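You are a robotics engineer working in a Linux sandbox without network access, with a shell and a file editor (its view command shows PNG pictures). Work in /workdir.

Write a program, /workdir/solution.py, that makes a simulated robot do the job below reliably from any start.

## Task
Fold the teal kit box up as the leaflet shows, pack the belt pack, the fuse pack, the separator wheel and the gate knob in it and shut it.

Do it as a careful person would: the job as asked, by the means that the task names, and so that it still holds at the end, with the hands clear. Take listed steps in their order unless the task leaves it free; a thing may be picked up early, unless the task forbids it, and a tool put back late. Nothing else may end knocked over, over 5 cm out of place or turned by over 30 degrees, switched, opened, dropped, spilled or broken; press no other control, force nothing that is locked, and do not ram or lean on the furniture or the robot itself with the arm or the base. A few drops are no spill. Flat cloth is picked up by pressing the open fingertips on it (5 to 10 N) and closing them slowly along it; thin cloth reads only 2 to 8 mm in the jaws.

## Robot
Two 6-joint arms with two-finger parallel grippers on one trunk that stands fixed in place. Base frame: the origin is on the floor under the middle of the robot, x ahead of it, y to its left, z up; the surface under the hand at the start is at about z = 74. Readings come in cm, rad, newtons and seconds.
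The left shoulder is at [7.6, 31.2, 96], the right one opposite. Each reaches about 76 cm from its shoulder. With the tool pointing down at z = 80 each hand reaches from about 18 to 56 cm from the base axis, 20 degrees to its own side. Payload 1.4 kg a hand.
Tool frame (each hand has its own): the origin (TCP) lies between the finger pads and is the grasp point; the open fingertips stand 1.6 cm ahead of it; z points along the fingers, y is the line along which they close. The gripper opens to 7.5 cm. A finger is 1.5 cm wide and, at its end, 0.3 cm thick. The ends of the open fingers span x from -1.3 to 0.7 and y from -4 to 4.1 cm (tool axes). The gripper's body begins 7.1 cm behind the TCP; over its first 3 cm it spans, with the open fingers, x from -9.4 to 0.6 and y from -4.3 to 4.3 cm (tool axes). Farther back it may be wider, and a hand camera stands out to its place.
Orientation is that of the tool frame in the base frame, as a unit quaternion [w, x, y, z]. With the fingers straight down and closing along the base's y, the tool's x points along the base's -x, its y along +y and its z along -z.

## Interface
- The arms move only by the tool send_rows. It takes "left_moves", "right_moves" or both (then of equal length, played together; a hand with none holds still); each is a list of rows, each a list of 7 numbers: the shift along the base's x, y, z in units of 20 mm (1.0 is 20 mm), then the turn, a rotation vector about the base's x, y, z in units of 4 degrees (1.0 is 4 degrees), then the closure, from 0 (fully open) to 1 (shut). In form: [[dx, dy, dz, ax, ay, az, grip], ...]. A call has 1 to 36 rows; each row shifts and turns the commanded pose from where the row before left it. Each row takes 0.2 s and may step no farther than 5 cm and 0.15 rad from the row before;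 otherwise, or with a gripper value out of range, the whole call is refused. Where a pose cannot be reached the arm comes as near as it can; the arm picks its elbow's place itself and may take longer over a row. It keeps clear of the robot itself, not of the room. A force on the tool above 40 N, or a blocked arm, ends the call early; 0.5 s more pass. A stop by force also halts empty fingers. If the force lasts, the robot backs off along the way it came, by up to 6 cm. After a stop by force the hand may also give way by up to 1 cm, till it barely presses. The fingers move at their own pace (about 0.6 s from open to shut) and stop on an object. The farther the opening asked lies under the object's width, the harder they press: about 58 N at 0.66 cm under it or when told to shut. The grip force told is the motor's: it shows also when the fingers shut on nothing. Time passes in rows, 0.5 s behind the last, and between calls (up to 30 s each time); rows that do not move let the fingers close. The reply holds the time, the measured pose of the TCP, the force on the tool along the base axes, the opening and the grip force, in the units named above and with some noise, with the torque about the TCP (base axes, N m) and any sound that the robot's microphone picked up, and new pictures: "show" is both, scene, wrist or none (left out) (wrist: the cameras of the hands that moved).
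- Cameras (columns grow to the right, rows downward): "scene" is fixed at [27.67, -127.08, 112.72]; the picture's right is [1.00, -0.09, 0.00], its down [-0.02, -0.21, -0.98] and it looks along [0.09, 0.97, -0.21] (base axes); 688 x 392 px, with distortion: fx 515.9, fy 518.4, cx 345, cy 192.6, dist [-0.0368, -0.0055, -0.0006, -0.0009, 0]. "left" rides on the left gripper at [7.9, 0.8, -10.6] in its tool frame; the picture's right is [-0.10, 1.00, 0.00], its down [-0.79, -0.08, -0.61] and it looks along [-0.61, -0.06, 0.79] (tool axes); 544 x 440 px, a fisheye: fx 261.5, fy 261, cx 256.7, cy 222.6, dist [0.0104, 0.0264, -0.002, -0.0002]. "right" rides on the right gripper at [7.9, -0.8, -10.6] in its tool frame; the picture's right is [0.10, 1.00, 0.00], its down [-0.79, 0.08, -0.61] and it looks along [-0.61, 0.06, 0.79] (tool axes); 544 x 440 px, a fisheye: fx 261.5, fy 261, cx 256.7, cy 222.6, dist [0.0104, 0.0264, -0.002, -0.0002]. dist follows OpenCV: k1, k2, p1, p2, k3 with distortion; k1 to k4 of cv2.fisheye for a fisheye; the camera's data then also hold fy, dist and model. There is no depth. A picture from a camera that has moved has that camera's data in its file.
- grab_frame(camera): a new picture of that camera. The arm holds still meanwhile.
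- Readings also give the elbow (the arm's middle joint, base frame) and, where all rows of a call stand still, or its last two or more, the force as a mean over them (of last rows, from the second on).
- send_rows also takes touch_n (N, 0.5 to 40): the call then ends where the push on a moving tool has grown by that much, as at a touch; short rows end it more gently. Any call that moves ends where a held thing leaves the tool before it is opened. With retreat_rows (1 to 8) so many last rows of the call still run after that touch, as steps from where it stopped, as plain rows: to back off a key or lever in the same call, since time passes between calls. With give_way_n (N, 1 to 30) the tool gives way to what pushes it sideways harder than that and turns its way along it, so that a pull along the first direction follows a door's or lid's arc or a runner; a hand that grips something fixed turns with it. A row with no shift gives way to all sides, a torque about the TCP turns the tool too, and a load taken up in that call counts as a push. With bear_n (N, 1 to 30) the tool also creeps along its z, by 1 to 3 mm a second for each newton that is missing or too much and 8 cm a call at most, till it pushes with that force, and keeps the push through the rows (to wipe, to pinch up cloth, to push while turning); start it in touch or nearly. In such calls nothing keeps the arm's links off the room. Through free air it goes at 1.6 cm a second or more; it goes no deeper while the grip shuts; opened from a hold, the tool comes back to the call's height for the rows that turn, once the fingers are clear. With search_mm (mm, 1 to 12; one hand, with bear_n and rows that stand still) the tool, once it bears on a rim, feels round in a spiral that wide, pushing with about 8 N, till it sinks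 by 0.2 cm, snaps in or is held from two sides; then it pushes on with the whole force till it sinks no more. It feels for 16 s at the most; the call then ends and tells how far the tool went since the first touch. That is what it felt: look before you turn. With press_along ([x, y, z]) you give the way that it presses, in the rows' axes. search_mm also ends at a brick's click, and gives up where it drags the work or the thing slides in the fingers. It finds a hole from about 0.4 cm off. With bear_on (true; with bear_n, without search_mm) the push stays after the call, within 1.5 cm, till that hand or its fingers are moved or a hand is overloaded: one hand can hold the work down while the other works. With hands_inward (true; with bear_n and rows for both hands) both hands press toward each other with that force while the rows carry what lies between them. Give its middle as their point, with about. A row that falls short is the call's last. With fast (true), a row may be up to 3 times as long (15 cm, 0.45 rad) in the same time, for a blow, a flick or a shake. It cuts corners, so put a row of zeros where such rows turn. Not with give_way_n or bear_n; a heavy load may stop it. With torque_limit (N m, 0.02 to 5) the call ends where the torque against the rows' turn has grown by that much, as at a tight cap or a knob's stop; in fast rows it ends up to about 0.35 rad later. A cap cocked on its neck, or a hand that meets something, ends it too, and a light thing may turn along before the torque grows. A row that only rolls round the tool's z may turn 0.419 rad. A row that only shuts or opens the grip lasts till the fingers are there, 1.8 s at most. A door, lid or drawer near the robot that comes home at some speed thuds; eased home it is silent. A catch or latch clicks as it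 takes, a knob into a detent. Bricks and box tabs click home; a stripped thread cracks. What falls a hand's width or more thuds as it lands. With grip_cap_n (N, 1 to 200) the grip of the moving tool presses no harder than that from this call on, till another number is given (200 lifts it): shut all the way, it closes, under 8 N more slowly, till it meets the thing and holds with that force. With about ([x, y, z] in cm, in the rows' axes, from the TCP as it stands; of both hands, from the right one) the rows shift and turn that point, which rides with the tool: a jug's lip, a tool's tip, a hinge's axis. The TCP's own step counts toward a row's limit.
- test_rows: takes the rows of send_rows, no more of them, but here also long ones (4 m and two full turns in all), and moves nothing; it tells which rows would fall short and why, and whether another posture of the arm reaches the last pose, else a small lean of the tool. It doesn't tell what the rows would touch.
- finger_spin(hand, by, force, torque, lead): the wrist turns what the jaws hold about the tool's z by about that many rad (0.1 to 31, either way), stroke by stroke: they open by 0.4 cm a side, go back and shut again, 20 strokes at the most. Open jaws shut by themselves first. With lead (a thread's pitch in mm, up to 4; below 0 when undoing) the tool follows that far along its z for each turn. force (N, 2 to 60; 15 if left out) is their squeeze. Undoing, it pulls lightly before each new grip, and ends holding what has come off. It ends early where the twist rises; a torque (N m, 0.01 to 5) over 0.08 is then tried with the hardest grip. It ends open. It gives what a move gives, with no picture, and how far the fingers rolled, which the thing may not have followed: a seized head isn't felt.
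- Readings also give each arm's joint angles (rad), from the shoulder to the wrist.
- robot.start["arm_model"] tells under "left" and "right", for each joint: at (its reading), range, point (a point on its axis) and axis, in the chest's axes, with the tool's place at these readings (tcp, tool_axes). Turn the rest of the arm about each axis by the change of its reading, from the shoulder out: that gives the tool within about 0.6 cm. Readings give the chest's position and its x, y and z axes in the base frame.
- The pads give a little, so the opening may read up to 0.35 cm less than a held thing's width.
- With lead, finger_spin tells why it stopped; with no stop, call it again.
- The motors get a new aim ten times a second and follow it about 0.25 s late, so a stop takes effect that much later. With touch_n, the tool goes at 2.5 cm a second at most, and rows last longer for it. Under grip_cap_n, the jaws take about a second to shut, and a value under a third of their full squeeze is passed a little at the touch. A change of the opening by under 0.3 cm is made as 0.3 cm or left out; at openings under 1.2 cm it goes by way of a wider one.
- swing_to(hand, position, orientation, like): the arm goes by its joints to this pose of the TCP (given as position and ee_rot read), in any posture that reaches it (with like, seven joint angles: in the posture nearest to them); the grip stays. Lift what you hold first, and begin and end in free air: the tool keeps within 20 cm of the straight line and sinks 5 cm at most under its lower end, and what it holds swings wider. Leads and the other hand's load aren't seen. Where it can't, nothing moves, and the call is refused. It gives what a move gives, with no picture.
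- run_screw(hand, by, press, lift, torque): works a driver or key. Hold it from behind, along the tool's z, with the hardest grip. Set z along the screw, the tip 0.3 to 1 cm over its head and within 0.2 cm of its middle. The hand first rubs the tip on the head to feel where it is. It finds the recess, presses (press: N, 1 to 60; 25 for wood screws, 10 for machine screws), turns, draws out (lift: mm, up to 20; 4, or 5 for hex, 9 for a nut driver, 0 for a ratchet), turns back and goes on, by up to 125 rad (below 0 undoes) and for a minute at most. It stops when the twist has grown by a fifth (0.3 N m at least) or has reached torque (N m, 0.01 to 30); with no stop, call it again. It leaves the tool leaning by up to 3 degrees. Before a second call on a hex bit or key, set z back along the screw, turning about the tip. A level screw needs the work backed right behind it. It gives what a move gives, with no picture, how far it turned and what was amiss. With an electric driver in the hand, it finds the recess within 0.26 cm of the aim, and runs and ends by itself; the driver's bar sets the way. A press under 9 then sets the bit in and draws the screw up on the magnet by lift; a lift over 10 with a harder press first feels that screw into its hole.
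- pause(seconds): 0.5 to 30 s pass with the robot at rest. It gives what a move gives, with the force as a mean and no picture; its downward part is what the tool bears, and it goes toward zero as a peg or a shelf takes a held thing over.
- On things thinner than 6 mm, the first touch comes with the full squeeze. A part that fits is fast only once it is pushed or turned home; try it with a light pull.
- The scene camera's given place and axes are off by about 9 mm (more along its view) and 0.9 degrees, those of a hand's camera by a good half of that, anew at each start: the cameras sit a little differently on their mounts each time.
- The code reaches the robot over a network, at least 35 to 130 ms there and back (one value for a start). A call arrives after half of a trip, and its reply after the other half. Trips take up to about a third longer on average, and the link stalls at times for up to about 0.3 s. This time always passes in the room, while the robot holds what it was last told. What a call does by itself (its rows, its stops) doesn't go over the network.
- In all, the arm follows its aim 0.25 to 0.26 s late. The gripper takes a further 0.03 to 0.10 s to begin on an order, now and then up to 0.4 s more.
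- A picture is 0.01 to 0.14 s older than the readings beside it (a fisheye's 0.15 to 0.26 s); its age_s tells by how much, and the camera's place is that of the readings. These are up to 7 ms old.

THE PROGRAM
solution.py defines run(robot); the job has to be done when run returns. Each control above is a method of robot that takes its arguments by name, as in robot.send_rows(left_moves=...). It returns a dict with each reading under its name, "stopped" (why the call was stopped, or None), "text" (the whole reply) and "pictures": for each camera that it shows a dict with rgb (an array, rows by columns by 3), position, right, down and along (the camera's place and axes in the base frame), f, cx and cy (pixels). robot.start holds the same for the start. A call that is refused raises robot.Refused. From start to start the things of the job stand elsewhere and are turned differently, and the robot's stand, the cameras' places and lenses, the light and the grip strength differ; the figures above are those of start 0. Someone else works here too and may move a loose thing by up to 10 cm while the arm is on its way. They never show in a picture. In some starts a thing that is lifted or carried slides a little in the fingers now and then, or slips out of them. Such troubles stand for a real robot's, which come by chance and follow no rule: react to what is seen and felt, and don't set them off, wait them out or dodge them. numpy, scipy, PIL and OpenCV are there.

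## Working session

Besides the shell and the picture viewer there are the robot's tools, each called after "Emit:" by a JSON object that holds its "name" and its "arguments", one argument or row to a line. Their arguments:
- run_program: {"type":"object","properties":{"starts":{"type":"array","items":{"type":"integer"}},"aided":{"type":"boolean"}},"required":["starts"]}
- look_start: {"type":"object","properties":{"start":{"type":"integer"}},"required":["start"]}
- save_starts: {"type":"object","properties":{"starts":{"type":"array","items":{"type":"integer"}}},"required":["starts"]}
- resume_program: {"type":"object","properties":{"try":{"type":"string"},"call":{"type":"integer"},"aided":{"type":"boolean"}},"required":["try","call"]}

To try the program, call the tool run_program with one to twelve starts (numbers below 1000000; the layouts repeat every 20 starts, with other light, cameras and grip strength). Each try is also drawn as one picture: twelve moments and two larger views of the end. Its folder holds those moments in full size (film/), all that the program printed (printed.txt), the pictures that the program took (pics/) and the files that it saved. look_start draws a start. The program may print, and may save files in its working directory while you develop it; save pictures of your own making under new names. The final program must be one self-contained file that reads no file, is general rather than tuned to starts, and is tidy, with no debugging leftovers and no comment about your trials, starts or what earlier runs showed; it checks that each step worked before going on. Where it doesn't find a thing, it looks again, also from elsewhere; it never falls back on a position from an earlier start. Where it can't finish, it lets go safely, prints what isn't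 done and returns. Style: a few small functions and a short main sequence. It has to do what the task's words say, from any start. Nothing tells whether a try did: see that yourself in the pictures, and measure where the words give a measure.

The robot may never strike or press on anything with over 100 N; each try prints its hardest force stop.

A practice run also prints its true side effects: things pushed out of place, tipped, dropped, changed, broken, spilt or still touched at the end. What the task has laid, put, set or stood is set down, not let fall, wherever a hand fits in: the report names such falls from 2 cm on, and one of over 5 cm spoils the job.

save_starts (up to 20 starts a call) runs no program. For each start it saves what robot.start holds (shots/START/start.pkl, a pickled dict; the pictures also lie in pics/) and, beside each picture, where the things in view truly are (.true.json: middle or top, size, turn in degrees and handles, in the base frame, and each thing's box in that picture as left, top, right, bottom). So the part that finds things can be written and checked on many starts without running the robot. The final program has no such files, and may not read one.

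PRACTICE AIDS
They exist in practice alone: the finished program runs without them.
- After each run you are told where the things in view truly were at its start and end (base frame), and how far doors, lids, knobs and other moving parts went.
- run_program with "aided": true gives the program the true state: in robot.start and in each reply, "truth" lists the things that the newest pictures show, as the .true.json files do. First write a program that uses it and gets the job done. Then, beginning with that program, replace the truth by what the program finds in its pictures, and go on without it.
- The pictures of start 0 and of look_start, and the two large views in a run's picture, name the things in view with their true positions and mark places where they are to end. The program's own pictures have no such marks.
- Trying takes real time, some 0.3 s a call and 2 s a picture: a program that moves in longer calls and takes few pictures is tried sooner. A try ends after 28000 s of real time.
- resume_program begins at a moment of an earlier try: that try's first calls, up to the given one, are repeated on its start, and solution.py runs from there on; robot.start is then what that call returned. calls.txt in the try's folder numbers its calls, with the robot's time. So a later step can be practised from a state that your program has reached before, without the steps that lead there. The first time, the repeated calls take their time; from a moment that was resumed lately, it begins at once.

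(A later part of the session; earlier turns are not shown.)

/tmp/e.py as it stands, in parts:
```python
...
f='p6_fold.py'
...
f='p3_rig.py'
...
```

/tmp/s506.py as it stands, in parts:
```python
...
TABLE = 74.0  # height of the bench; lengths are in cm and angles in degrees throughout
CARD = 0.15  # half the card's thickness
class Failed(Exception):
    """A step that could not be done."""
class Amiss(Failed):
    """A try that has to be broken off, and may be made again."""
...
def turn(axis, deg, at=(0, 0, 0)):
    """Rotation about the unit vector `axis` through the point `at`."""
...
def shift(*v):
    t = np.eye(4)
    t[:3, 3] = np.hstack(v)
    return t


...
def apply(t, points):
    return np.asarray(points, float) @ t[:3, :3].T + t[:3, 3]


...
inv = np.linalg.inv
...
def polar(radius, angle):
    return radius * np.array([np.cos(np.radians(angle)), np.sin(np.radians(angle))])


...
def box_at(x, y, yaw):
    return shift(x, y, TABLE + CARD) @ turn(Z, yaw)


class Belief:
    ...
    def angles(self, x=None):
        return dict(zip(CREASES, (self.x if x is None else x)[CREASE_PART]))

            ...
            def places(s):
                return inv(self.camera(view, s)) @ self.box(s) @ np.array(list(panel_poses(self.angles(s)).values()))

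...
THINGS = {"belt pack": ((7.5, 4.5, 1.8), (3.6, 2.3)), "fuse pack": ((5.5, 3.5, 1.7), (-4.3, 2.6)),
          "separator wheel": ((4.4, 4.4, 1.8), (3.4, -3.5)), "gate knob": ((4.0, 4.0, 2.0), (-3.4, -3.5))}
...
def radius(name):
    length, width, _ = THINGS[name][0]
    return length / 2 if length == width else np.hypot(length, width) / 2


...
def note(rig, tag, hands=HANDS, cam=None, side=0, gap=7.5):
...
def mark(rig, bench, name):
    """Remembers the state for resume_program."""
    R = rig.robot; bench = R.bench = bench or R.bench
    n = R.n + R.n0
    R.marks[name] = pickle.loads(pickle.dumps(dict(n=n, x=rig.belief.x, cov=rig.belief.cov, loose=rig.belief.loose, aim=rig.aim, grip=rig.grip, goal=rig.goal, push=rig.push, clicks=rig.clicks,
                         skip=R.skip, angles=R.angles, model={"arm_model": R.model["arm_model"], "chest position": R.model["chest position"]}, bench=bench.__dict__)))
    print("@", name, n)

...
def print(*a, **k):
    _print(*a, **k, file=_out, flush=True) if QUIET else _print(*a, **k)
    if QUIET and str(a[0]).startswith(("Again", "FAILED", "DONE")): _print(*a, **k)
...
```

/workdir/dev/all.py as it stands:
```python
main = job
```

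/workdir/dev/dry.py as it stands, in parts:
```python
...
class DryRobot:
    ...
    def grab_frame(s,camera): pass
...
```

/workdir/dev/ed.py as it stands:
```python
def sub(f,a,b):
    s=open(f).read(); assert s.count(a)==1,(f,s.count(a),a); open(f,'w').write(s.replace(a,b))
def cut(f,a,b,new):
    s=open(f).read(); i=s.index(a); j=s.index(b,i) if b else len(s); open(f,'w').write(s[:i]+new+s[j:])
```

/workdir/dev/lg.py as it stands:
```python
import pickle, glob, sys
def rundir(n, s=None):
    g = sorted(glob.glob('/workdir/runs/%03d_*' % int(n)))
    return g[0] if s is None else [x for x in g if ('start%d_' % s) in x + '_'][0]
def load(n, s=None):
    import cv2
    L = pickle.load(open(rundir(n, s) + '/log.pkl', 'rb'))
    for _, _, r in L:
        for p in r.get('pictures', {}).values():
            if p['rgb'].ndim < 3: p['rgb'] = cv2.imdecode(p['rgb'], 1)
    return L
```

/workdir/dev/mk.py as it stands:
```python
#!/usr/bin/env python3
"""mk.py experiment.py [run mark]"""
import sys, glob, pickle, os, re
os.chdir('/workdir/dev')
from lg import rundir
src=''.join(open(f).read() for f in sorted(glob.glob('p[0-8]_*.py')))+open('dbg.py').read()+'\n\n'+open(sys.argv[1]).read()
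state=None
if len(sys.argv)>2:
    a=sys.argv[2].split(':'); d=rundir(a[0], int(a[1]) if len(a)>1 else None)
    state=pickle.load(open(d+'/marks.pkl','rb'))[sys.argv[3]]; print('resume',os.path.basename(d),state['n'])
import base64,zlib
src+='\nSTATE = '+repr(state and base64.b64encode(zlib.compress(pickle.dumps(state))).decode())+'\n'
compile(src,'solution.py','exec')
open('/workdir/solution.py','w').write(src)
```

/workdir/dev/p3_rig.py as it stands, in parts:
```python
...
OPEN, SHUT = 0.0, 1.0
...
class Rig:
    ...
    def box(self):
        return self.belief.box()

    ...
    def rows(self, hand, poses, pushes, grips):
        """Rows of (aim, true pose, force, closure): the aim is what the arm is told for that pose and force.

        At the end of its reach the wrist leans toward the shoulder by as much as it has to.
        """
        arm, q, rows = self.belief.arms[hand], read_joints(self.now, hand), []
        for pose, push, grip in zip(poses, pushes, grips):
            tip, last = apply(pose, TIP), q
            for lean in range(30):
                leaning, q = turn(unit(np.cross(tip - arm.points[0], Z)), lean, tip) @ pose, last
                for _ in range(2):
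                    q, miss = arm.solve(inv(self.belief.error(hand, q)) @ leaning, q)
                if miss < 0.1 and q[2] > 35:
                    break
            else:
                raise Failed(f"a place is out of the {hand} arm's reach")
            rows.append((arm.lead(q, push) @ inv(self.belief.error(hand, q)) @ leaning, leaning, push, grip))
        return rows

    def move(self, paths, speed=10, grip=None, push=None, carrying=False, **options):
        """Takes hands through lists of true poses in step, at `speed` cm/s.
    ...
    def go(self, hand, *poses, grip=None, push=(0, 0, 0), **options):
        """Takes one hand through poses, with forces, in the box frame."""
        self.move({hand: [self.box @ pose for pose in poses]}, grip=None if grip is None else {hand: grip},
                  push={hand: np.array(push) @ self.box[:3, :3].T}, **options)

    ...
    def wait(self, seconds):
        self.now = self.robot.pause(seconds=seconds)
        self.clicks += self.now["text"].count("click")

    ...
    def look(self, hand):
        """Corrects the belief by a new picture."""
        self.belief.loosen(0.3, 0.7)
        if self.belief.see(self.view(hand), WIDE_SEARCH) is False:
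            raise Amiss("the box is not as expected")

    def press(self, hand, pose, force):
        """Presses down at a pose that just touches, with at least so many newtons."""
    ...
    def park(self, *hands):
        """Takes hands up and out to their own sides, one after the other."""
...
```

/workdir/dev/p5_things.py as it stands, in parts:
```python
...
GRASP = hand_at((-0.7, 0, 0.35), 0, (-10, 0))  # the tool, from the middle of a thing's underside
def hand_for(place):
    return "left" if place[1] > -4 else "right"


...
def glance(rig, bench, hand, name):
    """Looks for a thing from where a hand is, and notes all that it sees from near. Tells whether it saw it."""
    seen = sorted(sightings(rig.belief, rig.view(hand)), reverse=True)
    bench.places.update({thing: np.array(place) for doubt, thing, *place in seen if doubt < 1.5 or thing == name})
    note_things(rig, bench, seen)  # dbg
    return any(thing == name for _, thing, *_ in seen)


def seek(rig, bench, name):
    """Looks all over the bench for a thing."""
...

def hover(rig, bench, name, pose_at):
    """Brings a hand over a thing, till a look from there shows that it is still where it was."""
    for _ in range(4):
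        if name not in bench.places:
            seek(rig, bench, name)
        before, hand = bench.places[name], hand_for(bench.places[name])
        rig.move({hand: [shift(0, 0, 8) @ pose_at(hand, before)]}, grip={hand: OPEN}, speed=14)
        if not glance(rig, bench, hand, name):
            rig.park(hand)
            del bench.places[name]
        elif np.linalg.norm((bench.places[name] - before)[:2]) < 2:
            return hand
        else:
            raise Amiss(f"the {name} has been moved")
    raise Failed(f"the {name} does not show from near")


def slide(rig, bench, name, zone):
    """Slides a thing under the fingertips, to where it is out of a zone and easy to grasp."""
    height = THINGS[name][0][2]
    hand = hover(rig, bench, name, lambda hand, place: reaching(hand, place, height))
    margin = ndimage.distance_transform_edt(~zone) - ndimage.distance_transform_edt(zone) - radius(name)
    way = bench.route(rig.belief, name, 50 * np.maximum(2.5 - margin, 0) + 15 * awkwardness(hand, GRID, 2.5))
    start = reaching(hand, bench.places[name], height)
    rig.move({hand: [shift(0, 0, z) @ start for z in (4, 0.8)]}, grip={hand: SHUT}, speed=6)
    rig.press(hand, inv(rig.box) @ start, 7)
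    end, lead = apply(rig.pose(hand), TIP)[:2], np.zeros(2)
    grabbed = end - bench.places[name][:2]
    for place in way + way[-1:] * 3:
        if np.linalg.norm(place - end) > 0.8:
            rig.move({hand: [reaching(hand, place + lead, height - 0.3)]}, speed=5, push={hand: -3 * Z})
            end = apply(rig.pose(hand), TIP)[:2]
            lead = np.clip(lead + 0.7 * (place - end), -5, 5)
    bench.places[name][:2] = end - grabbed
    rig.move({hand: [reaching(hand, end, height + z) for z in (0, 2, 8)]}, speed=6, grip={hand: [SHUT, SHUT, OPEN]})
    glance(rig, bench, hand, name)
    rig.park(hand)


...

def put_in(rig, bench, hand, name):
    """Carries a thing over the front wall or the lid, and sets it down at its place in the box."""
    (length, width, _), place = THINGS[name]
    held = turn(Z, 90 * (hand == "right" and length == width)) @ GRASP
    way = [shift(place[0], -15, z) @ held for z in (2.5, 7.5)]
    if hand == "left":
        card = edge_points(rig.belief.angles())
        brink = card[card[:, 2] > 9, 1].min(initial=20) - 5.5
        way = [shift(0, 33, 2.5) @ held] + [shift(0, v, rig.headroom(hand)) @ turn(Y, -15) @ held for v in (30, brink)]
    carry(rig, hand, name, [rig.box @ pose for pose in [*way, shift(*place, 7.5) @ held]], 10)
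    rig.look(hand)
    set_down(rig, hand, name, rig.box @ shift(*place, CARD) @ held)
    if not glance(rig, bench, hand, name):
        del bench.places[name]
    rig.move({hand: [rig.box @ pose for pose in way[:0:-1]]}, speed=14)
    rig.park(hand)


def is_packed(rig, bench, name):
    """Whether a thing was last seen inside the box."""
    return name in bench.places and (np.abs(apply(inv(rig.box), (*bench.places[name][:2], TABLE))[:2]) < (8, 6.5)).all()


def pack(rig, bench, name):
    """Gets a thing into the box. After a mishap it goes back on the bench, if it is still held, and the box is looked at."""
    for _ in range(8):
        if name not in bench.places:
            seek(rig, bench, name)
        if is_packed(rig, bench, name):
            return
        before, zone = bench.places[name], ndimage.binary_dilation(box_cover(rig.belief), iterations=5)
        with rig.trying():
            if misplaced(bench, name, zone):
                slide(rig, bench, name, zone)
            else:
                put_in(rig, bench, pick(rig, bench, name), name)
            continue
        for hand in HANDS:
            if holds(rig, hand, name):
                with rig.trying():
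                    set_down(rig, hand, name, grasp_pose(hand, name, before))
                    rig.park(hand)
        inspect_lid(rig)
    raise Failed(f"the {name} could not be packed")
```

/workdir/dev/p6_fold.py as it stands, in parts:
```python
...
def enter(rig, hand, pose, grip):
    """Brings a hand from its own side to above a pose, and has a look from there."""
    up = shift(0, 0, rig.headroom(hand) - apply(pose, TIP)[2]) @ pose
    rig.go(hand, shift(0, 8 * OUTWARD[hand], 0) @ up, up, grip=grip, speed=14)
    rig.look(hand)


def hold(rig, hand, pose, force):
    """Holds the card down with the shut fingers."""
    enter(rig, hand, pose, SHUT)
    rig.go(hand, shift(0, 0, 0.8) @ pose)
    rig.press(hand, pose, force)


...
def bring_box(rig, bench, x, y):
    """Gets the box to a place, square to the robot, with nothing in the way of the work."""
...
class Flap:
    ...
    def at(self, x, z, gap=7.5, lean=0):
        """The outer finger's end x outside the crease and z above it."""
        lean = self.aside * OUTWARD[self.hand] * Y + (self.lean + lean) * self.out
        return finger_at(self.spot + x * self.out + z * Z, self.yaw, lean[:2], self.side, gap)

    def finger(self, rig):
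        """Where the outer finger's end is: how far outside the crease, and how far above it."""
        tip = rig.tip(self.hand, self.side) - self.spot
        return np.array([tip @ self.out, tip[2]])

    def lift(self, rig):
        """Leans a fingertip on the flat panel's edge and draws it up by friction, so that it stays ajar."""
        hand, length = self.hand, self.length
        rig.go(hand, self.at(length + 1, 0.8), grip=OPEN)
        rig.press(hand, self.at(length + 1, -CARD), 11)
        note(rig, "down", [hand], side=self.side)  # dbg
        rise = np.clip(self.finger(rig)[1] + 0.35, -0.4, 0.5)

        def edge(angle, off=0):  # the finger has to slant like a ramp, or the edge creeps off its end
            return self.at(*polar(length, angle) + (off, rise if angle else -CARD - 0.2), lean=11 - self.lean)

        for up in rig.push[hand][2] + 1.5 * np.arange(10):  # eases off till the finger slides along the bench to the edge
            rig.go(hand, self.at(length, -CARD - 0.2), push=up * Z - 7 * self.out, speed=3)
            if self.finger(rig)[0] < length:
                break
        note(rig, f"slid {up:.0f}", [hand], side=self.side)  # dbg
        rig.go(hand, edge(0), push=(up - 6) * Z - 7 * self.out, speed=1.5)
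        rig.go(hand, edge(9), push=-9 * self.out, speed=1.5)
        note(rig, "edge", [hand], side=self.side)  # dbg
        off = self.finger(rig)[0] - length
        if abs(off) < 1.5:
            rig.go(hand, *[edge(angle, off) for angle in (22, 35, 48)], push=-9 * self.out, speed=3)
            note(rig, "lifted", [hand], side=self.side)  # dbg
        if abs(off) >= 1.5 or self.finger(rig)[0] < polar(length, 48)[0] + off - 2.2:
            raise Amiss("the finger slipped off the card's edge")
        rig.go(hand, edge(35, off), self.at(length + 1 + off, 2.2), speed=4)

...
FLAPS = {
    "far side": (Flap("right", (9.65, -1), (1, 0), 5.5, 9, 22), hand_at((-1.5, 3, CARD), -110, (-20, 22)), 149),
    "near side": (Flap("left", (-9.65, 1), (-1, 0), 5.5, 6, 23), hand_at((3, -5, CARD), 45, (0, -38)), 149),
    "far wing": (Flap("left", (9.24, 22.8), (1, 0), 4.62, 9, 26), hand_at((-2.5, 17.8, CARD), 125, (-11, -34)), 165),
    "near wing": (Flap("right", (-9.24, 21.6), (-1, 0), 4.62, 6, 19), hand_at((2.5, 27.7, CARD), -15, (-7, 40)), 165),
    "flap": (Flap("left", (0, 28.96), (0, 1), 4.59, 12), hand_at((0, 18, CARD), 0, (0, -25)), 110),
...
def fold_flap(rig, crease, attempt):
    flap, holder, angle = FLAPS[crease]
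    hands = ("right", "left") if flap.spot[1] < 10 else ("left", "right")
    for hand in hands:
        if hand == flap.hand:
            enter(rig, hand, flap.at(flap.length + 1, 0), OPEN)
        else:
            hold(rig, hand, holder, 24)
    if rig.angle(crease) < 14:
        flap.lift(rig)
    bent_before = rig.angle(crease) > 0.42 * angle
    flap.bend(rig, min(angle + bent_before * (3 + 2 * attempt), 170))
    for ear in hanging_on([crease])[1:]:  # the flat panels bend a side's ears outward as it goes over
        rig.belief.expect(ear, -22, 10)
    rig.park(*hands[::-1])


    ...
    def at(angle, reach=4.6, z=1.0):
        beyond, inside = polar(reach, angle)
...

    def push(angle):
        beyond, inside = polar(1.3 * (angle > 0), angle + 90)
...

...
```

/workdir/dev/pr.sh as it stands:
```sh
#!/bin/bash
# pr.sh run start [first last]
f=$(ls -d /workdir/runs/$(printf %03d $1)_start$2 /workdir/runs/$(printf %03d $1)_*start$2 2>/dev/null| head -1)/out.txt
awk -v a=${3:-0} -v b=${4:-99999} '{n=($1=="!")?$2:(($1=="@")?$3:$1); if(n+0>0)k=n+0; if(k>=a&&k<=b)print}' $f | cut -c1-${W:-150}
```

```bash
cd /workdir/dev; cat > e45.py <<'E'
def trial(rig, flap, crease, lean=11, force=9, speed=3, useoff=1, aside=23, top=22, counter=0, roll=0):
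    hand, length = flap.hand, flap.length
    flap.aside = aside
    if rig.robot.angles[crease] > 1.5:
        rig.go(hand, flap.at(length + 1, 3), flap.at(length - 1, 3), speed=6)
        rig.press(hand, flap.at(length - 1, CARD), 10); rig.wait(3)
        rig.go(hand, flap.at(length - 1, 2), flap.at(length + 1, 2), speed=6)
    rig.go(hand, flap.at(length + 1, 0.8), grip=OPEN)
    rig.look(hand); A0 = rig.robot.angles[crease]
    rig.press(hand, flap.at(length + 1, -CARD), 11)
    rise = np.clip(flap.finger(rig)[1] + 0.35, -0.4, 0.5)
    def edge(angle, off=0):
        return flap.at(*polar(length, angle) + (off, rise if angle else -CARD - 0.2), lean=lean - flap.lean)
    for up in rig.push[hand][2] + 1.5 * np.arange(10):
        rig.go(hand, flap.at(length, -CARD - 0.2), push=up * Z - 7 * flap.out, speed=3)
        if flap.finger(rig)[0] < length: break
    rig.go(hand, edge(0), push=(up - 6) * Z - min(7, force) * flap.out, speed=1.5)
    rig.go(hand, edge(9), push=-force * flap.out, speed=1.5)
    off = (flap.finger(rig)[0] - length)
    s = f"lean {lean} force {force} speed {speed} off {useoff} aside {aside}: A0 {A0:.1f} x{off:.2f}"
    if off > -1.5:
        rig.go(hand, edge(top, off * useoff), push=-force * flap.out, speed=speed)
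        rig.robot.grab_frame(camera=hand)
        A = rig.robot.angles[crease]; f = flap.finger(rig)
        s += f" | A{A:.1f} z-h{f[1] - length * np.sin(np.radians(A)):.2f} x{f[0]:.2f}"
    print(rig.robot.n + rig.robot.n0, s, rig.robot.boxtrue)
    if flap.finger(rig)[0] > length - 2: rig.go(hand, edge(12), flap.at(length + 1.3, 1.2), speed=4)
    else: rig.go(hand, flap.at(length - 1, 3), flap.at(length + 1.3, 3), speed=6)
    rig.robot.grab_frame(camera=hand)

def main(rig, bench):
    crease = "near side"
    bring_box(rig, bench, bench.near, -11.5)
    flap, holder, angle = FLAPS[crease]
    hold(rig, "right", holder, 24)
    enter(rig, "left", flap.at(flap.length + 1, 0), OPEN)
    mark(rig, bench, "held")
    for kw in (dict(), dict(useoff=0), dict(speed=1), dict(force=12), dict(lean=6), dict(lean=3), dict(lean=17), dict(aside=12), dict(aside=32), dict(force=7, speed=1)):
        trial(rig, flap, crease, **kw)
E
./mk.py e45.py 72:49 far_side
```

```text
resume 072_start49 137
```

Emit:
{"name": "resume_program", "arguments": {
  "try": "072_start49",
  "call": 137,
  "aided": true
}}

```text
start 49: the program ran to its end; ended at 442 s after 178 calls; force stops 0; side effects: kit box is still touched; picture: runs/073_start49/film.png
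truly, at the start (base frame, cm): teal kit box middle [38.0, -16.5, 74.1], turned -13.0 degrees; belt pack middle [48.9, 34.6, 74.9], turned 18.0 degrees; teal kit box inside top [38.0, -16.3, 74.3], turned -13.0 degrees; fuse pack middle [53.9, 21.5, 74.8], turned -39.0 degrees; separator wheel middle [52.8, -37.4, 74.9], turned 161.0 degrees; gate knob middle [45.6, -39.3, 75.0], turned 97.0 degrees; teal kit box left side middle [25.9, -13.7, 74.1], turned to 0.0 degrees (shut 90.0, open 0.0); teal kit box left front ear middle [23.5, -24.2, 74.1], turned to -0.0 degrees (shut 90.0, open 0.0); teal kit box left back ear middle [28.3, -3.2, 74.1], turned to 0.0 degrees (shut 90.0, open 0.0); teal kit box front wall middle [35.5, -27.2, 74.1], turned to -0.0 degrees (shut 90.0, open 0.0); teal kit box wall top middle [34.9, -30.2, 74.1], turned to -0.0 degrees (shut 90.0, open 0.0); teal kit box back wall middle [40.4, -5.8, 74.1], turned to -0.0 degrees (shut 90.0, open 0.0); teal kit box inner wall middle [34.2, -33.1, 74.1], turned to -0.0 degrees (shut 90.0, open 0.0); teal kit box right side middle [50.1, -19.3, 74.1], turned to 0.0 degrees (shut 90.0, open 0.0); teal kit box right front ear middle [47.7, -29.8, 74.1], turned to -0.0 degrees (shut 90.0, open 0.0); teal kit box left lid wing middle [31.8, 7.2, 74.1], turned to 0.0 degrees (shut 90.0, open 0.0)
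truly, at the end (base frame, cm): teal kit box middle [44.9, -11.2, 74.1], turned -11.0 degrees; belt pack middle [48.9, 34.6, 74.9], turned 18.0 degrees; teal kit box inside top [44.9, -11.1, 74.3], turned -11.0 degrees; fuse pack middle [38.3, 35.4, 74.8], turned -25.0 degrees; separator wheel middle [47.5, -48.4, 74.9], turned 132.0 degrees; gate knob middle [45.6, -39.3, 75.0], turned 97.0 degrees; teal kit box left side middle [32.7, -8.8, 74.5], turned to 7.5 degrees (shut 90.0, open 0.0); teal kit box front wall middle [42.8, -22.0, 74.2], turned to 0.1 degrees (shut 90.0, open 0.0); teal kit box right side middle [54.2, -13.1, 76.9], turned to 93.1 degrees (shut 90.0, open 0.0); teal kit box wall top middle [42.2, -25.0, 74.2], turned to -0.1 degrees (shut 90.0, open 0.0); teal kit box right front ear middle [54.0, -23.4, 77.0], turned to -38.4 degrees (shut 90.0, open 0.0); teal kit box left back ear middle [34.8, 1.7, 74.5], turned to 0.1 degrees (shut 90.0, open 0.0); teal kit box inner wall middle [41.6, -28.0, 74.2], turned to 0.1 degrees (shut 90.0, open 0.0); teal kit box left front ear middle [30.7, -19.4, 74.5], turned to 0.1 degrees (shut 90.0, open 0.0); teal kit box back wall middle [47.0, -0.5, 74.2], turned to 0.0 degrees (shut 90.0, open 0.0); teal kit box right back ear middle [58.0, -3.5, 77.0], turned to -38.3 degrees (shut 90.0, open 0.0)
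truly, parts that move: teal kit box left side turns from 90 (shut) to 0 (open) degrees: 0 at the start, -0.1 to 21.2 on the way, 7.5 at the end; teal kit box left front ear turns from 90 (shut) to 0 (open) degrees: -0 at the start, -0 to 0.1 on the way, 0.1 at the end; teal kit box left back ear turns from 90 (shut) to 0 (open) degrees: 0 at the start, 0 to 0.1 on the way, 0.1 at the end; teal kit box front wall turns from 90 (shut) to 0 (open) degrees: -0 at the start, -0 to 0.4 on the way, 0.1 at the end; teal kit box wall top turns from 90 (shut) to 0 (open) degrees: -0 at the start, -0.3 to -0 on the way, -0.1 at the end; teal kit box back wall turns from 90 (shut) to 0 (open) degrees: -0 at the start, -0.1 to 0.1 on the way, 0 at the end; teal kit box inner wall turns from 90 (shut) to 0 (open) degrees: -0 at the start, -0 to 0.4 on the way, 0.1 at the end; teal kit box right side turns from 90 (shut) to 0 (open) degrees: 0 at the start, 0 to 158.6 on the way, 93.1 at the end
DONE
```

```bash
cd /workdir; cat runs/073*/out.txt | cut -c1-300
```

```text
152 dragged  t 226 box (41.8 -11.6 0) true (40.6 -11.8 0) | fasi 94/93 fafrea -39/-37 fabaea -39/-37 | 281/302 279/276 289/306
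@ held 164
174 lean 11 force 9 speed 3 off 1 aside 23: A0 0.1 x-0.50 | A-0.0 z-h3.12 x0.68 ([41.0, -11.7, 74.1], -1.0, 0)
187 lean 11 force 9 speed 3 off 0 aside 23: A0 0.0 x-0.38 | A0.0 z-h2.09 x3.57 ([41.3, -11.6, 74.1], -2.0, 0)
200 lean 11 force 9 speed 1 off 1 aside 23: A0 0.0 x-0.46 | A16.7 z-h0.31 x4.43 ([41.8, -11.5, 74.1], -4.0, 0)
211 lean 11 force 12 speed 3 off 1 aside 23: A0 0.9 x-1.09 | A1.1 z-h3.41 x-1.09 ([43.7, -11.5, 74.1], -7.0, 0)
224 lean 6 force 9 speed 3 off 1 aside 23: A0 1.1 x-0.45 | A16.9 z-h0.29 x4.29 ([44.3, -11.3, 74.1], -9.0, 0)
240 lean 3 force 9 speed 3 off 1 aside 23: A0 2.5 x-0.53 | A17.7 z-h0.04 x4.43 ([44.6, -11.3, 74.1], -10.0, 0)
257 lean 17 force 9 speed 3 off 1 aside 23: A0 2.7 x-0.51 | A20.2 z-h-0.02 x4.56 ([44.8, -11.3, 74.1], -11.0, 0)
277 lean 11 force 9 speed 3 off 1 aside 12: A0 3.7 x-0.47 | A21.2 z-h-0.20 x4.63 ([44.9, -11.2, 74.1], -11.0, 0)
295 lean 11 force 9 speed 3 off 1 aside 32: A0 4.3 x-0.49 | A19.4 z-h-0.11 x4.69 ([44.9, -11.2, 74.1], -11.0, 0)
313 lean 11 force 7 speed 1 off 1 aside 23: A0 4.4 x-0.44 | A20.7 z-h-0.23 x4.72 ([44.9, -11.2, 74.1], -11.0, 0)
DONE
```

```bash
cd /workdir/dev; python3 - <<'E'
s=open('e45.py').read()
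s=s[:s.index('def main')]+'''def main(rig, bench):
    crease = "near side"
    flap, holder, angle = FLAPS[crease]
    rig.go("right", shift(0, 0, -0.2) @ holder, push=rig.push["right"] + 5 * flap.out, speed=3)
    note(rig, "counter", ["right"])
    for kw in (dict(lean=17), dict(lean=14), dict(lean=11), dict(lean=8), dict(lean=5), dict(force=11), dict(force=13), dict(force=8, speed=1)):
        trial(rig, flap, crease, top=15, **kw)
    note(rig, "counter", ["right"])
'''
s=s.replace("    if rig.robot.angles[crease] > 1.5:","    if 0:")
open('e45.py','w').write(s)
E
./mk.py e45.py 73 held
```

```text
resume 073_start49 164
```

Emit:
{"name": "resume_program", "arguments": {
  "try": "073_start49",
  "call": 164,
  "aided": true
}}

```text
start 49: the program ran to its end; ended at 366 s after 106 calls; force stops 0; side effects: kit box is still touched; picture: runs/074_start49/film.png
truly, at the start (base frame, cm): teal kit box middle [38.0, -16.5, 74.1], turned -13.0 degrees; belt pack middle [48.9, 34.6, 74.9], turned 18.0 degrees; teal kit box inside top [38.0, -16.3, 74.3], turned -13.0 degrees; fuse pack middle [53.9, 21.5, 74.8], turned -39.0 degrees; separator wheel middle [52.8, -37.4, 74.9], turned 161.0 degrees; gate knob middle [45.6, -39.3, 75.0], turned 97.0 degrees; teal kit box left side middle [25.9, -13.7, 74.1], turned to 0.0 degrees (shut 90.0, open 0.0); teal kit box left front ear middle [23.5, -24.2, 74.1], turned to -0.0 degrees (shut 90.0, open 0.0); teal kit box left back ear middle [28.3, -3.2, 74.1], turned to 0.0 degrees (shut 90.0, open 0.0); teal kit box front wall middle [35.5, -27.2, 74.1], turned to -0.0 degrees (shut 90.0, open 0.0); teal kit box wall top middle [34.9, -30.2, 74.1], turned to -0.0 degrees (shut 90.0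, open 0.0); teal kit box back wall middle [40.4, -5.8, 74.1], turned to -0.0 degrees (shut 90.0, open 0.0); teal kit box inner wall middle [34.2, -33.1, 74.1], turned to -0.0 degrees (shut 90.0, open 0.0); teal kit box right side middle [50.1, -19.3, 74.1], turned to 0.0 degrees (shut 90.0, open 0.0); teal kit box right front ear middle [47.7, -29.8, 74.1], turned to -0.0 degrees (shut 90.0, open 0.0); teal kit box left lid wing middle [31.8, 7.2, 74.1], turned to 0.0 degrees (shut 90.0, open 0.0)
truly, at the end (base frame, cm): teal kit box middle [41.5, -11.4, 74.1], turned -5.0 degrees; belt pack middle [48.9, 34.6, 74.9], turned 18.0 degrees; teal kit box inside top [41.6, -11.3, 74.3], turned -5.0 degrees; fuse pack middle [38.3, 35.4, 74.8], turned -25.0 degrees; separator wheel middle [47.5, -48.4, 74.9], turned 132.0 degrees; gate knob middle [45.6, -39.3, 75.0], turned 97.0 degrees; teal kit box left side middle [29.2, -10.2, 74.1], turned to 0.0 degrees (shut 90.0, open 0.0); teal kit box front wall middle [40.5, -22.3, 74.2], turned to 0.1 degrees (shut 90.0, open 0.0); teal kit box right side middle [51.0, -12.3, 76.9], turned to 93.5 degrees (shut 90.0, open 0.0); teal kit box right front ear middle [51.8, -22.6, 77.0], turned to -38.5 degrees (shut 90.0, open 0.0); teal kit box wall top middle [40.2, -25.4, 74.2], turned to -0.1 degrees (shut 90.0, open 0.0); teal kit box left back ear middle [30.2, 0.5, 74.2], turned to 0.1 degrees (shut 90.0, open 0.0); teal kit box inner wall middle [39.9, -28.4, 74.2], turned to 0.1 degrees (shut 90.0, open 0.0); teal kit box left front ear middle [28.2, -21.0, 74.2], turned to 0.0 degrees (shut 90.0, open 0.0); teal kit box back wall middle [42.6, -0.6, 74.1], turned to 0.0 degrees (shut 90.0, open 0.0); teal kit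 box left lid wing middle [32.3, 11.2, 74.2], turned to 0.2 degrees (shut 90.0, open 0.0)
truly, parts that move: teal kit box left side turns from 90 (shut) to 0 (open) degrees: 0 at the start, 0 to 13.7 on the way, 0 at the end; teal kit box left front ear turns from 90 (shut) to 0 (open) degrees: -0 at the start, -0 to -0 on the way, 0 at the end; teal kit box left back ear turns from 90 (shut) to 0 (open) degrees: 0 at the start, 0 to 0.1 on the way, 0.1 at the end; teal kit box front wall turns from 90 (shut) to 0 (open) degrees: -0 at the start, -0 to 0.1 on the way, 0.1 at the end; teal kit box wall top turns from 90 (shut) to 0 (open) degrees: -0 at the start, -0.1 to -0 on the way, -0.1 at the end; teal kit box back wall turns from 90 (shut) to 0 (open) degrees: -0 at the start, -0.1 to -0 on the way, 0 at the end; teal kit box inner wall turns from 90 (shut) to 0 (open) degrees: -0 at the start, -0 to 0.1 on the way, 0.1 at the end; teal kit box right side turns from 90 (shut) to 0 (open) degrees: 0 at the start, 0 to 94.1 on the way, 93.5 at the end
DONE
```

```bash
cd /workdir; cat runs/074*/out.txt | cut -c1-300
```

```text
165 counter    r (2.8 -5.3 -0.1) off (-0.2 -0.3 0) F (7 -1 23)
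175 lean 17 force 9 speed 3 off 1 aside 23: A0 0.1 x-0.39 | A11.0 z-h0.26 x4.87 ([40.6, -11.8, 74.1], -1.0, 0)
188 lean 14 force 9 speed 3 off 1 aside 23: A0 0.0 x-0.29 | A11.2 z-h0.23 x5.04 ([40.7, -11.8, 74.1], -1.0, 0)
201 lean 11 force 9 speed 3 off 1 aside 23: A0 0.0 x-0.30 | A13.7 z-h0.23 x5.03 ([40.7, -11.7, 74.1], -1.0, 0)
214 lean 8 force 9 speed 3 off 1 aside 23: A0 0.0 x-0.31 | A12.4 z-h0.27 x5.00 ([40.7, -11.7, 74.1], -2.0, 0)
228 lean 5 force 9 speed 3 off 1 aside 23: A0 0.0 x-0.31 | A11.7 z-h0.24 x5.02 ([40.8, -11.6, 74.1], -2.0, 0)
241 lean 11 force 11 speed 3 off 1 aside 23: A0 0.0 x-0.33 | A11.6 z-h0.26 x4.83 ([41.0, -11.6, 74.1], -3.0, 0)
253 lean 11 force 13 speed 3 off 1 aside 23: A0 0.0 x-0.56 | A10.6 z-h0.29 x4.50 ([41.5, -11.5, 74.1], -5.0, 0)
268 lean 11 force 8 speed 1 off 1 aside 23: A0 0.0 x-0.23 | A12.0 z-h0.21 x5.08 ([41.5, -11.4, 74.1], -5.0, 0)
270 counter    r (2.6 -5.4 -0.1) off (0.2 -0.2 0) F (6 -1 22)
DONE
```

```bash
cd /workdir/dev; python3 - <<'E'
from ed import *
sub('p6_fold.py','''def hold(rig, hand, pose, force):
    """Holds the card down with the shut fingers."""
    enter(rig, hand, pose, SHUT)
    rig.go(hand, shift(0, 0, 0.8) @ pose)
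    rig.press(hand, pose, force)
''','''def hold(rig, hand, pose, force, brace=0 * Z):
    """Holds the card down with the shut fingers, and braces it sideways against the other hand."""
    enter(rig, hand, pose, SHUT)
    rig.go(hand, shift(0, 0, 0.8) @ pose)
    rig.press(hand, pose, force)
    rig.go(hand, shift(0, 0, -0.2) @ pose, push=rig.push[hand] + brace, speed=3)
''')
sub('p6_fold.py','hold(rig, hand, holder, 24)','hold(rig, hand, holder, 24, 5 * flap.out)')
sub('p6_fold.py','''        rig.go(hand, edge(9), push=-9 * self.out, speed=1.5)''','''        rig.go(hand, edge(9), push=-10 * self.out, speed=1)''')
sub('p6_fold.py','''            rig.go(hand, *[edge(angle, off) for angle in (22, 35, 48)], push=-9 * self.out, speed=3)
''','''            rig.go(hand, edge(22, off), push=-9.5 * self.out, speed=0.7)
            rig.go(hand, edge(35, off), edge(48, off), push=-9 * self.out, speed=2)
''')
sub('p6_fold.py','lean=11 - self.lean)','lean=10 - self.lean)')
sub('p3_rig.py','raise Failed(f"a place is out of','raise Amiss(f"a place is out of')
cut('p5_things.py','def hover(','def slide(','''def hover(rig, bench, name, pose_at):
    """Brings a hand over a thing, and makes sure by a look from there that it is still where it was."""
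    before, hand = bench.places[name], hand_for(bench.places[name])
    rig.move({hand: [shift(0, 0, 8) @ pose_at(hand, before)]}, grip={hand: OPEN}, speed=14)
    if not glance(rig, bench, hand, name):
        rig.park(hand)
        seek(rig, bench, name)
    elif np.linalg.norm((bench.places[name] - before)[:2]) < 2:
        return hand
    raise Amiss(f"the {name} is not where it was")


''')
cut('p5_things.py','def is_packed(','def pack(','')
sub('p5_things.py','''def put_in(rig, bench, hand, name):
    """Carries a thing over the front wall or the lid, and sets it down at its place in the box."""
    (length, width, _), place = THINGS[name]
    held = turn(Z, 90 * (hand == "right" and length == width)) @ GRASP
''','''def is_packed(rig, bench, name):
    """Whether a thing was last seen inside the box."""
    return name in bench.places and (np.abs(apply(inv(rig.box), (*bench.places[name][:2], TABLE))[:2] - (0, 1)) < (8.5, 8)).all()


def free_spot(rig, bench, name, yaw):
    """A thing's own place in the box or, if another one has fallen there, the nearest place with room for it."""
    (length, width, _), own = THINGS[name]
    spots = np.array([own, *itertools.product(np.linspace(-4.3, 3.6, 17), np.linspace(-3.5, 2.6, 13))])
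    room = np.full(len(spots), 0.2)
    for other in THINGS:
        if other != name and is_packed(rig, bench, other):
            x, y, direction = bench.places[other]
            body = np.array(list(itertools.product(np.linspace(-0.5, 0.5, 9), repeat=3))) * THINGS[other][0]
            body = apply(inv(rig.box) @ shift(x, y, TABLE) @ turn(Z, direction), body)[:, :2]
            if THINGS[other][0][0] == THINGS[other][0][1]:
                body = body[np.linalg.norm(body - body.mean(0), axis=1) <= radius(other) + 0.1]
            half = np.roll((length / 2, width / 2 + 0.7), yaw // 90)
            room = np.minimum(room, (np.abs(body - spots[:, None]) - half).max(-1).min(1))
    return spots[np.argmax(room - 0.02 * np.linalg.norm(spots - own, axis=1))]


def put_in(rig, bench, hand, name):
    """Carries a thing over the front wall or the lid, and sets it down in the box."""
    length, width, _ = THINGS[name][0]
    yaw = 90 * (hand == "right" and length == width)
    held, place = turn(Z, yaw) @ GRASP, free_spot(rig, bench, name, yaw)
''')
E
sed -n '/^def pack/,$p' p5_things.py
```

```text
def pack(rig, bench, name):
    """Gets a thing into the box. After a mishap it goes back on the bench, if it is still held, and the box is looked at."""
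    for _ in range(8):
        if name not in bench.places:
            seek(rig, bench, name)
        if is_packed(rig, bench, name):
            return
        before, zone = bench.places[name], ndimage.binary_dilation(box_cover(rig.belief), iterations=5)
        with rig.trying():
            if misplaced(bench, name, zone):
                slide(rig, bench, name, zone)
            else:
                put_in(rig, bench, pick(rig, bench, name), name)
            continue
        for hand in HANDS:
            if holds(rig, hand, name):
                with rig.trying():
                    set_down(rig, hand, name, grasp_pose(hand, name, before))
                    rig.park(hand)
        inspect_lid(rig)
    raise Failed(f"the {name} could not be packed")
```

```bash
cd /workdir/dev; python3 - <<'E'
from ed import *
cut('p5_things.py','    room = np.full(len(spots), 0.2)','    return spots[np.argmax','''    room, half = np.full(len(spots), 0.2), np.roll((length / 2, width / 2 + 0.7), yaw // 90)
    cube = np.array(list(itertools.product(np.linspace(-0.5, 0.5, 5), repeat=3)))
    for other in set(THINGS) - {name}:
        if is_packed(rig, bench, other):
            x, y, direction = bench.places[other]
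            body = apply(inv(rig.box) @ shift(x, y, TABLE) @ turn(Z, direction), cube * THINGS[other][0])[:, :2]
            room = np.minimum(room, (np.abs(body - spots[:, None]) - half).max(-1).min(1))
''')
E
cat > t39.py <<'E'
from lib import *
class R: box=box_at(38,-4,0)
class B: pass
b=B()
for belt in ((41.6,-1.7,0),(38,1,10),(37,-4,60)):
    b.places={"belt pack":np.array(belt)}
    for n,yaw in (("fuse pack",0),("separator wheel",90),("gate knob",90)):
        p=free_spot(R,b,n,yaw); print(n,p,end='; '); b.places[n]=np.r_[p+(38,-4),0 if yaw==0 else 45]
    print()
E
python3 t39.py; ./mk.py all.py; W=170 ./pr.sh 72 36 | sed -n '/@ back_wall_/,/@ belt/p' | head -40;  W=170 ./pr.sh 72 49 | head -12
```

```text
fuse pack [-4.3  2.6]; separator wheel [ 3.4 -3.5]; gate knob [-3.4 -3.5]; 
fuse pack [-4.3  -0.96]; separator wheel [ 3.4 -3.5]; gate knob [1.13 0.57]; 
fuse pack [ 3.11 -3.5 ]; separator wheel [-4.3  2.6]; gate knob [ 3.6  -0.45]; 
@ back_wall_ 650
Again: the box is not as expected.
658 seen     t 1140 box (37.9 -4.3 -0.2) true (37.1 -4 1) | ba 90/42 li 15/15 nesi 91/89 nebaea 88/91 fasi 89/93 | 111/199 174/193 292/380
@ back_wall__ 659
662 things fuse d1.2 (52.0 36.1 113) (1.1 -0.6) belt d0.6 (39.8 37.7 14) (1.4 -0.2)
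665 grasp 0.0  l (1.2 42.1 0) off (0.1 0 0.1) F (1 0 1)
Again: the belt pack is not in the fingers.
671 seen     t 1165 box (38 -4.3 0) true (37.1 -4 1) | ba 90/41 fl 46/44 nesi 91/87 nebaea 88/92 fasi 89/94 | 195/208 297/364
675 things fuse d1.5 (52.0 36.1 112) (1.1 -0.6) belt d0.5 (35.9 31.2 25) (1.4 -0.1)
Again: the belt pack has been moved.
680 seen     t 1182 box (37.9 -4.4 -0.2) true (37.1 -4 1) | ba 90/41 nesi 91/88 nebaea 88/91 fasi 89/93 | 175/196 292/380
684 things fuse d1.4 (52.1 36.1 113) (1.2 -0.6) belt d0.6 (35.9 31.2 24) (1.4 -0.1)
687 grasp 4.36 l (-2.8 35.3 0.2) off (-0.1 -0.1 0.3) F (1 0 0)
694 set 4.36   l (3 2.4 0.5) off (0.1 0.1 0.3) F (2 -1 4)
699 things belt d0.5 (41.6 -2.0 180) (0.9 -0.5)
@ belt 701
edge 17.0 leaflet 63.0 far 37.0 near 42.0 {'fuse': array([ 54.93,  21.39, 140.19]), 'belt': array([49.94, 34.56, 18.43]), 'sepa': array([ 54.12, -37.12, 180.  ]), 'gate':
 32 survey   t 40 box (39 -16.3 -12.7) true (38 -16.5 -13) |  | 171/170 272/273 198/182
@ survey 32
 35 things sepa d0.4 (54.1 -37.2 90) (1.3 0.1) gate d0.4 (46.8 -39.2 129) (1.2 0.1)
Again: there is nothing under the fingers.
 45 things sepa d0.7 (57.7 -33.2 45) (1.3 0.3) gate d0.4 (46.8 -39.1 180) (1.1 0.2)
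Again: the separator wheel has been moved.
 50 things sepa d0.5 (57.8 -33.2 90) (1.4 0.2) gate d0.4 (46.8 -39.1 180) (1.1 0.2)
 59 things sepa d0.4 (48.9 -48.1 45) (1.4 0.3)
 63 things fuse d0.5 (54.8 21.6 141) (0.9 0.1)
 73 things belt d1.0 (50.0 34.9 18) (1.1 0.3) fuse d0.4 (39.3 35.6 155) (1 0.2)
 89 dragged  t 128 box (36.3 -11.1 0.3) true (35.2 -11.3 0) |  | 222/235 260/255 262/276
```

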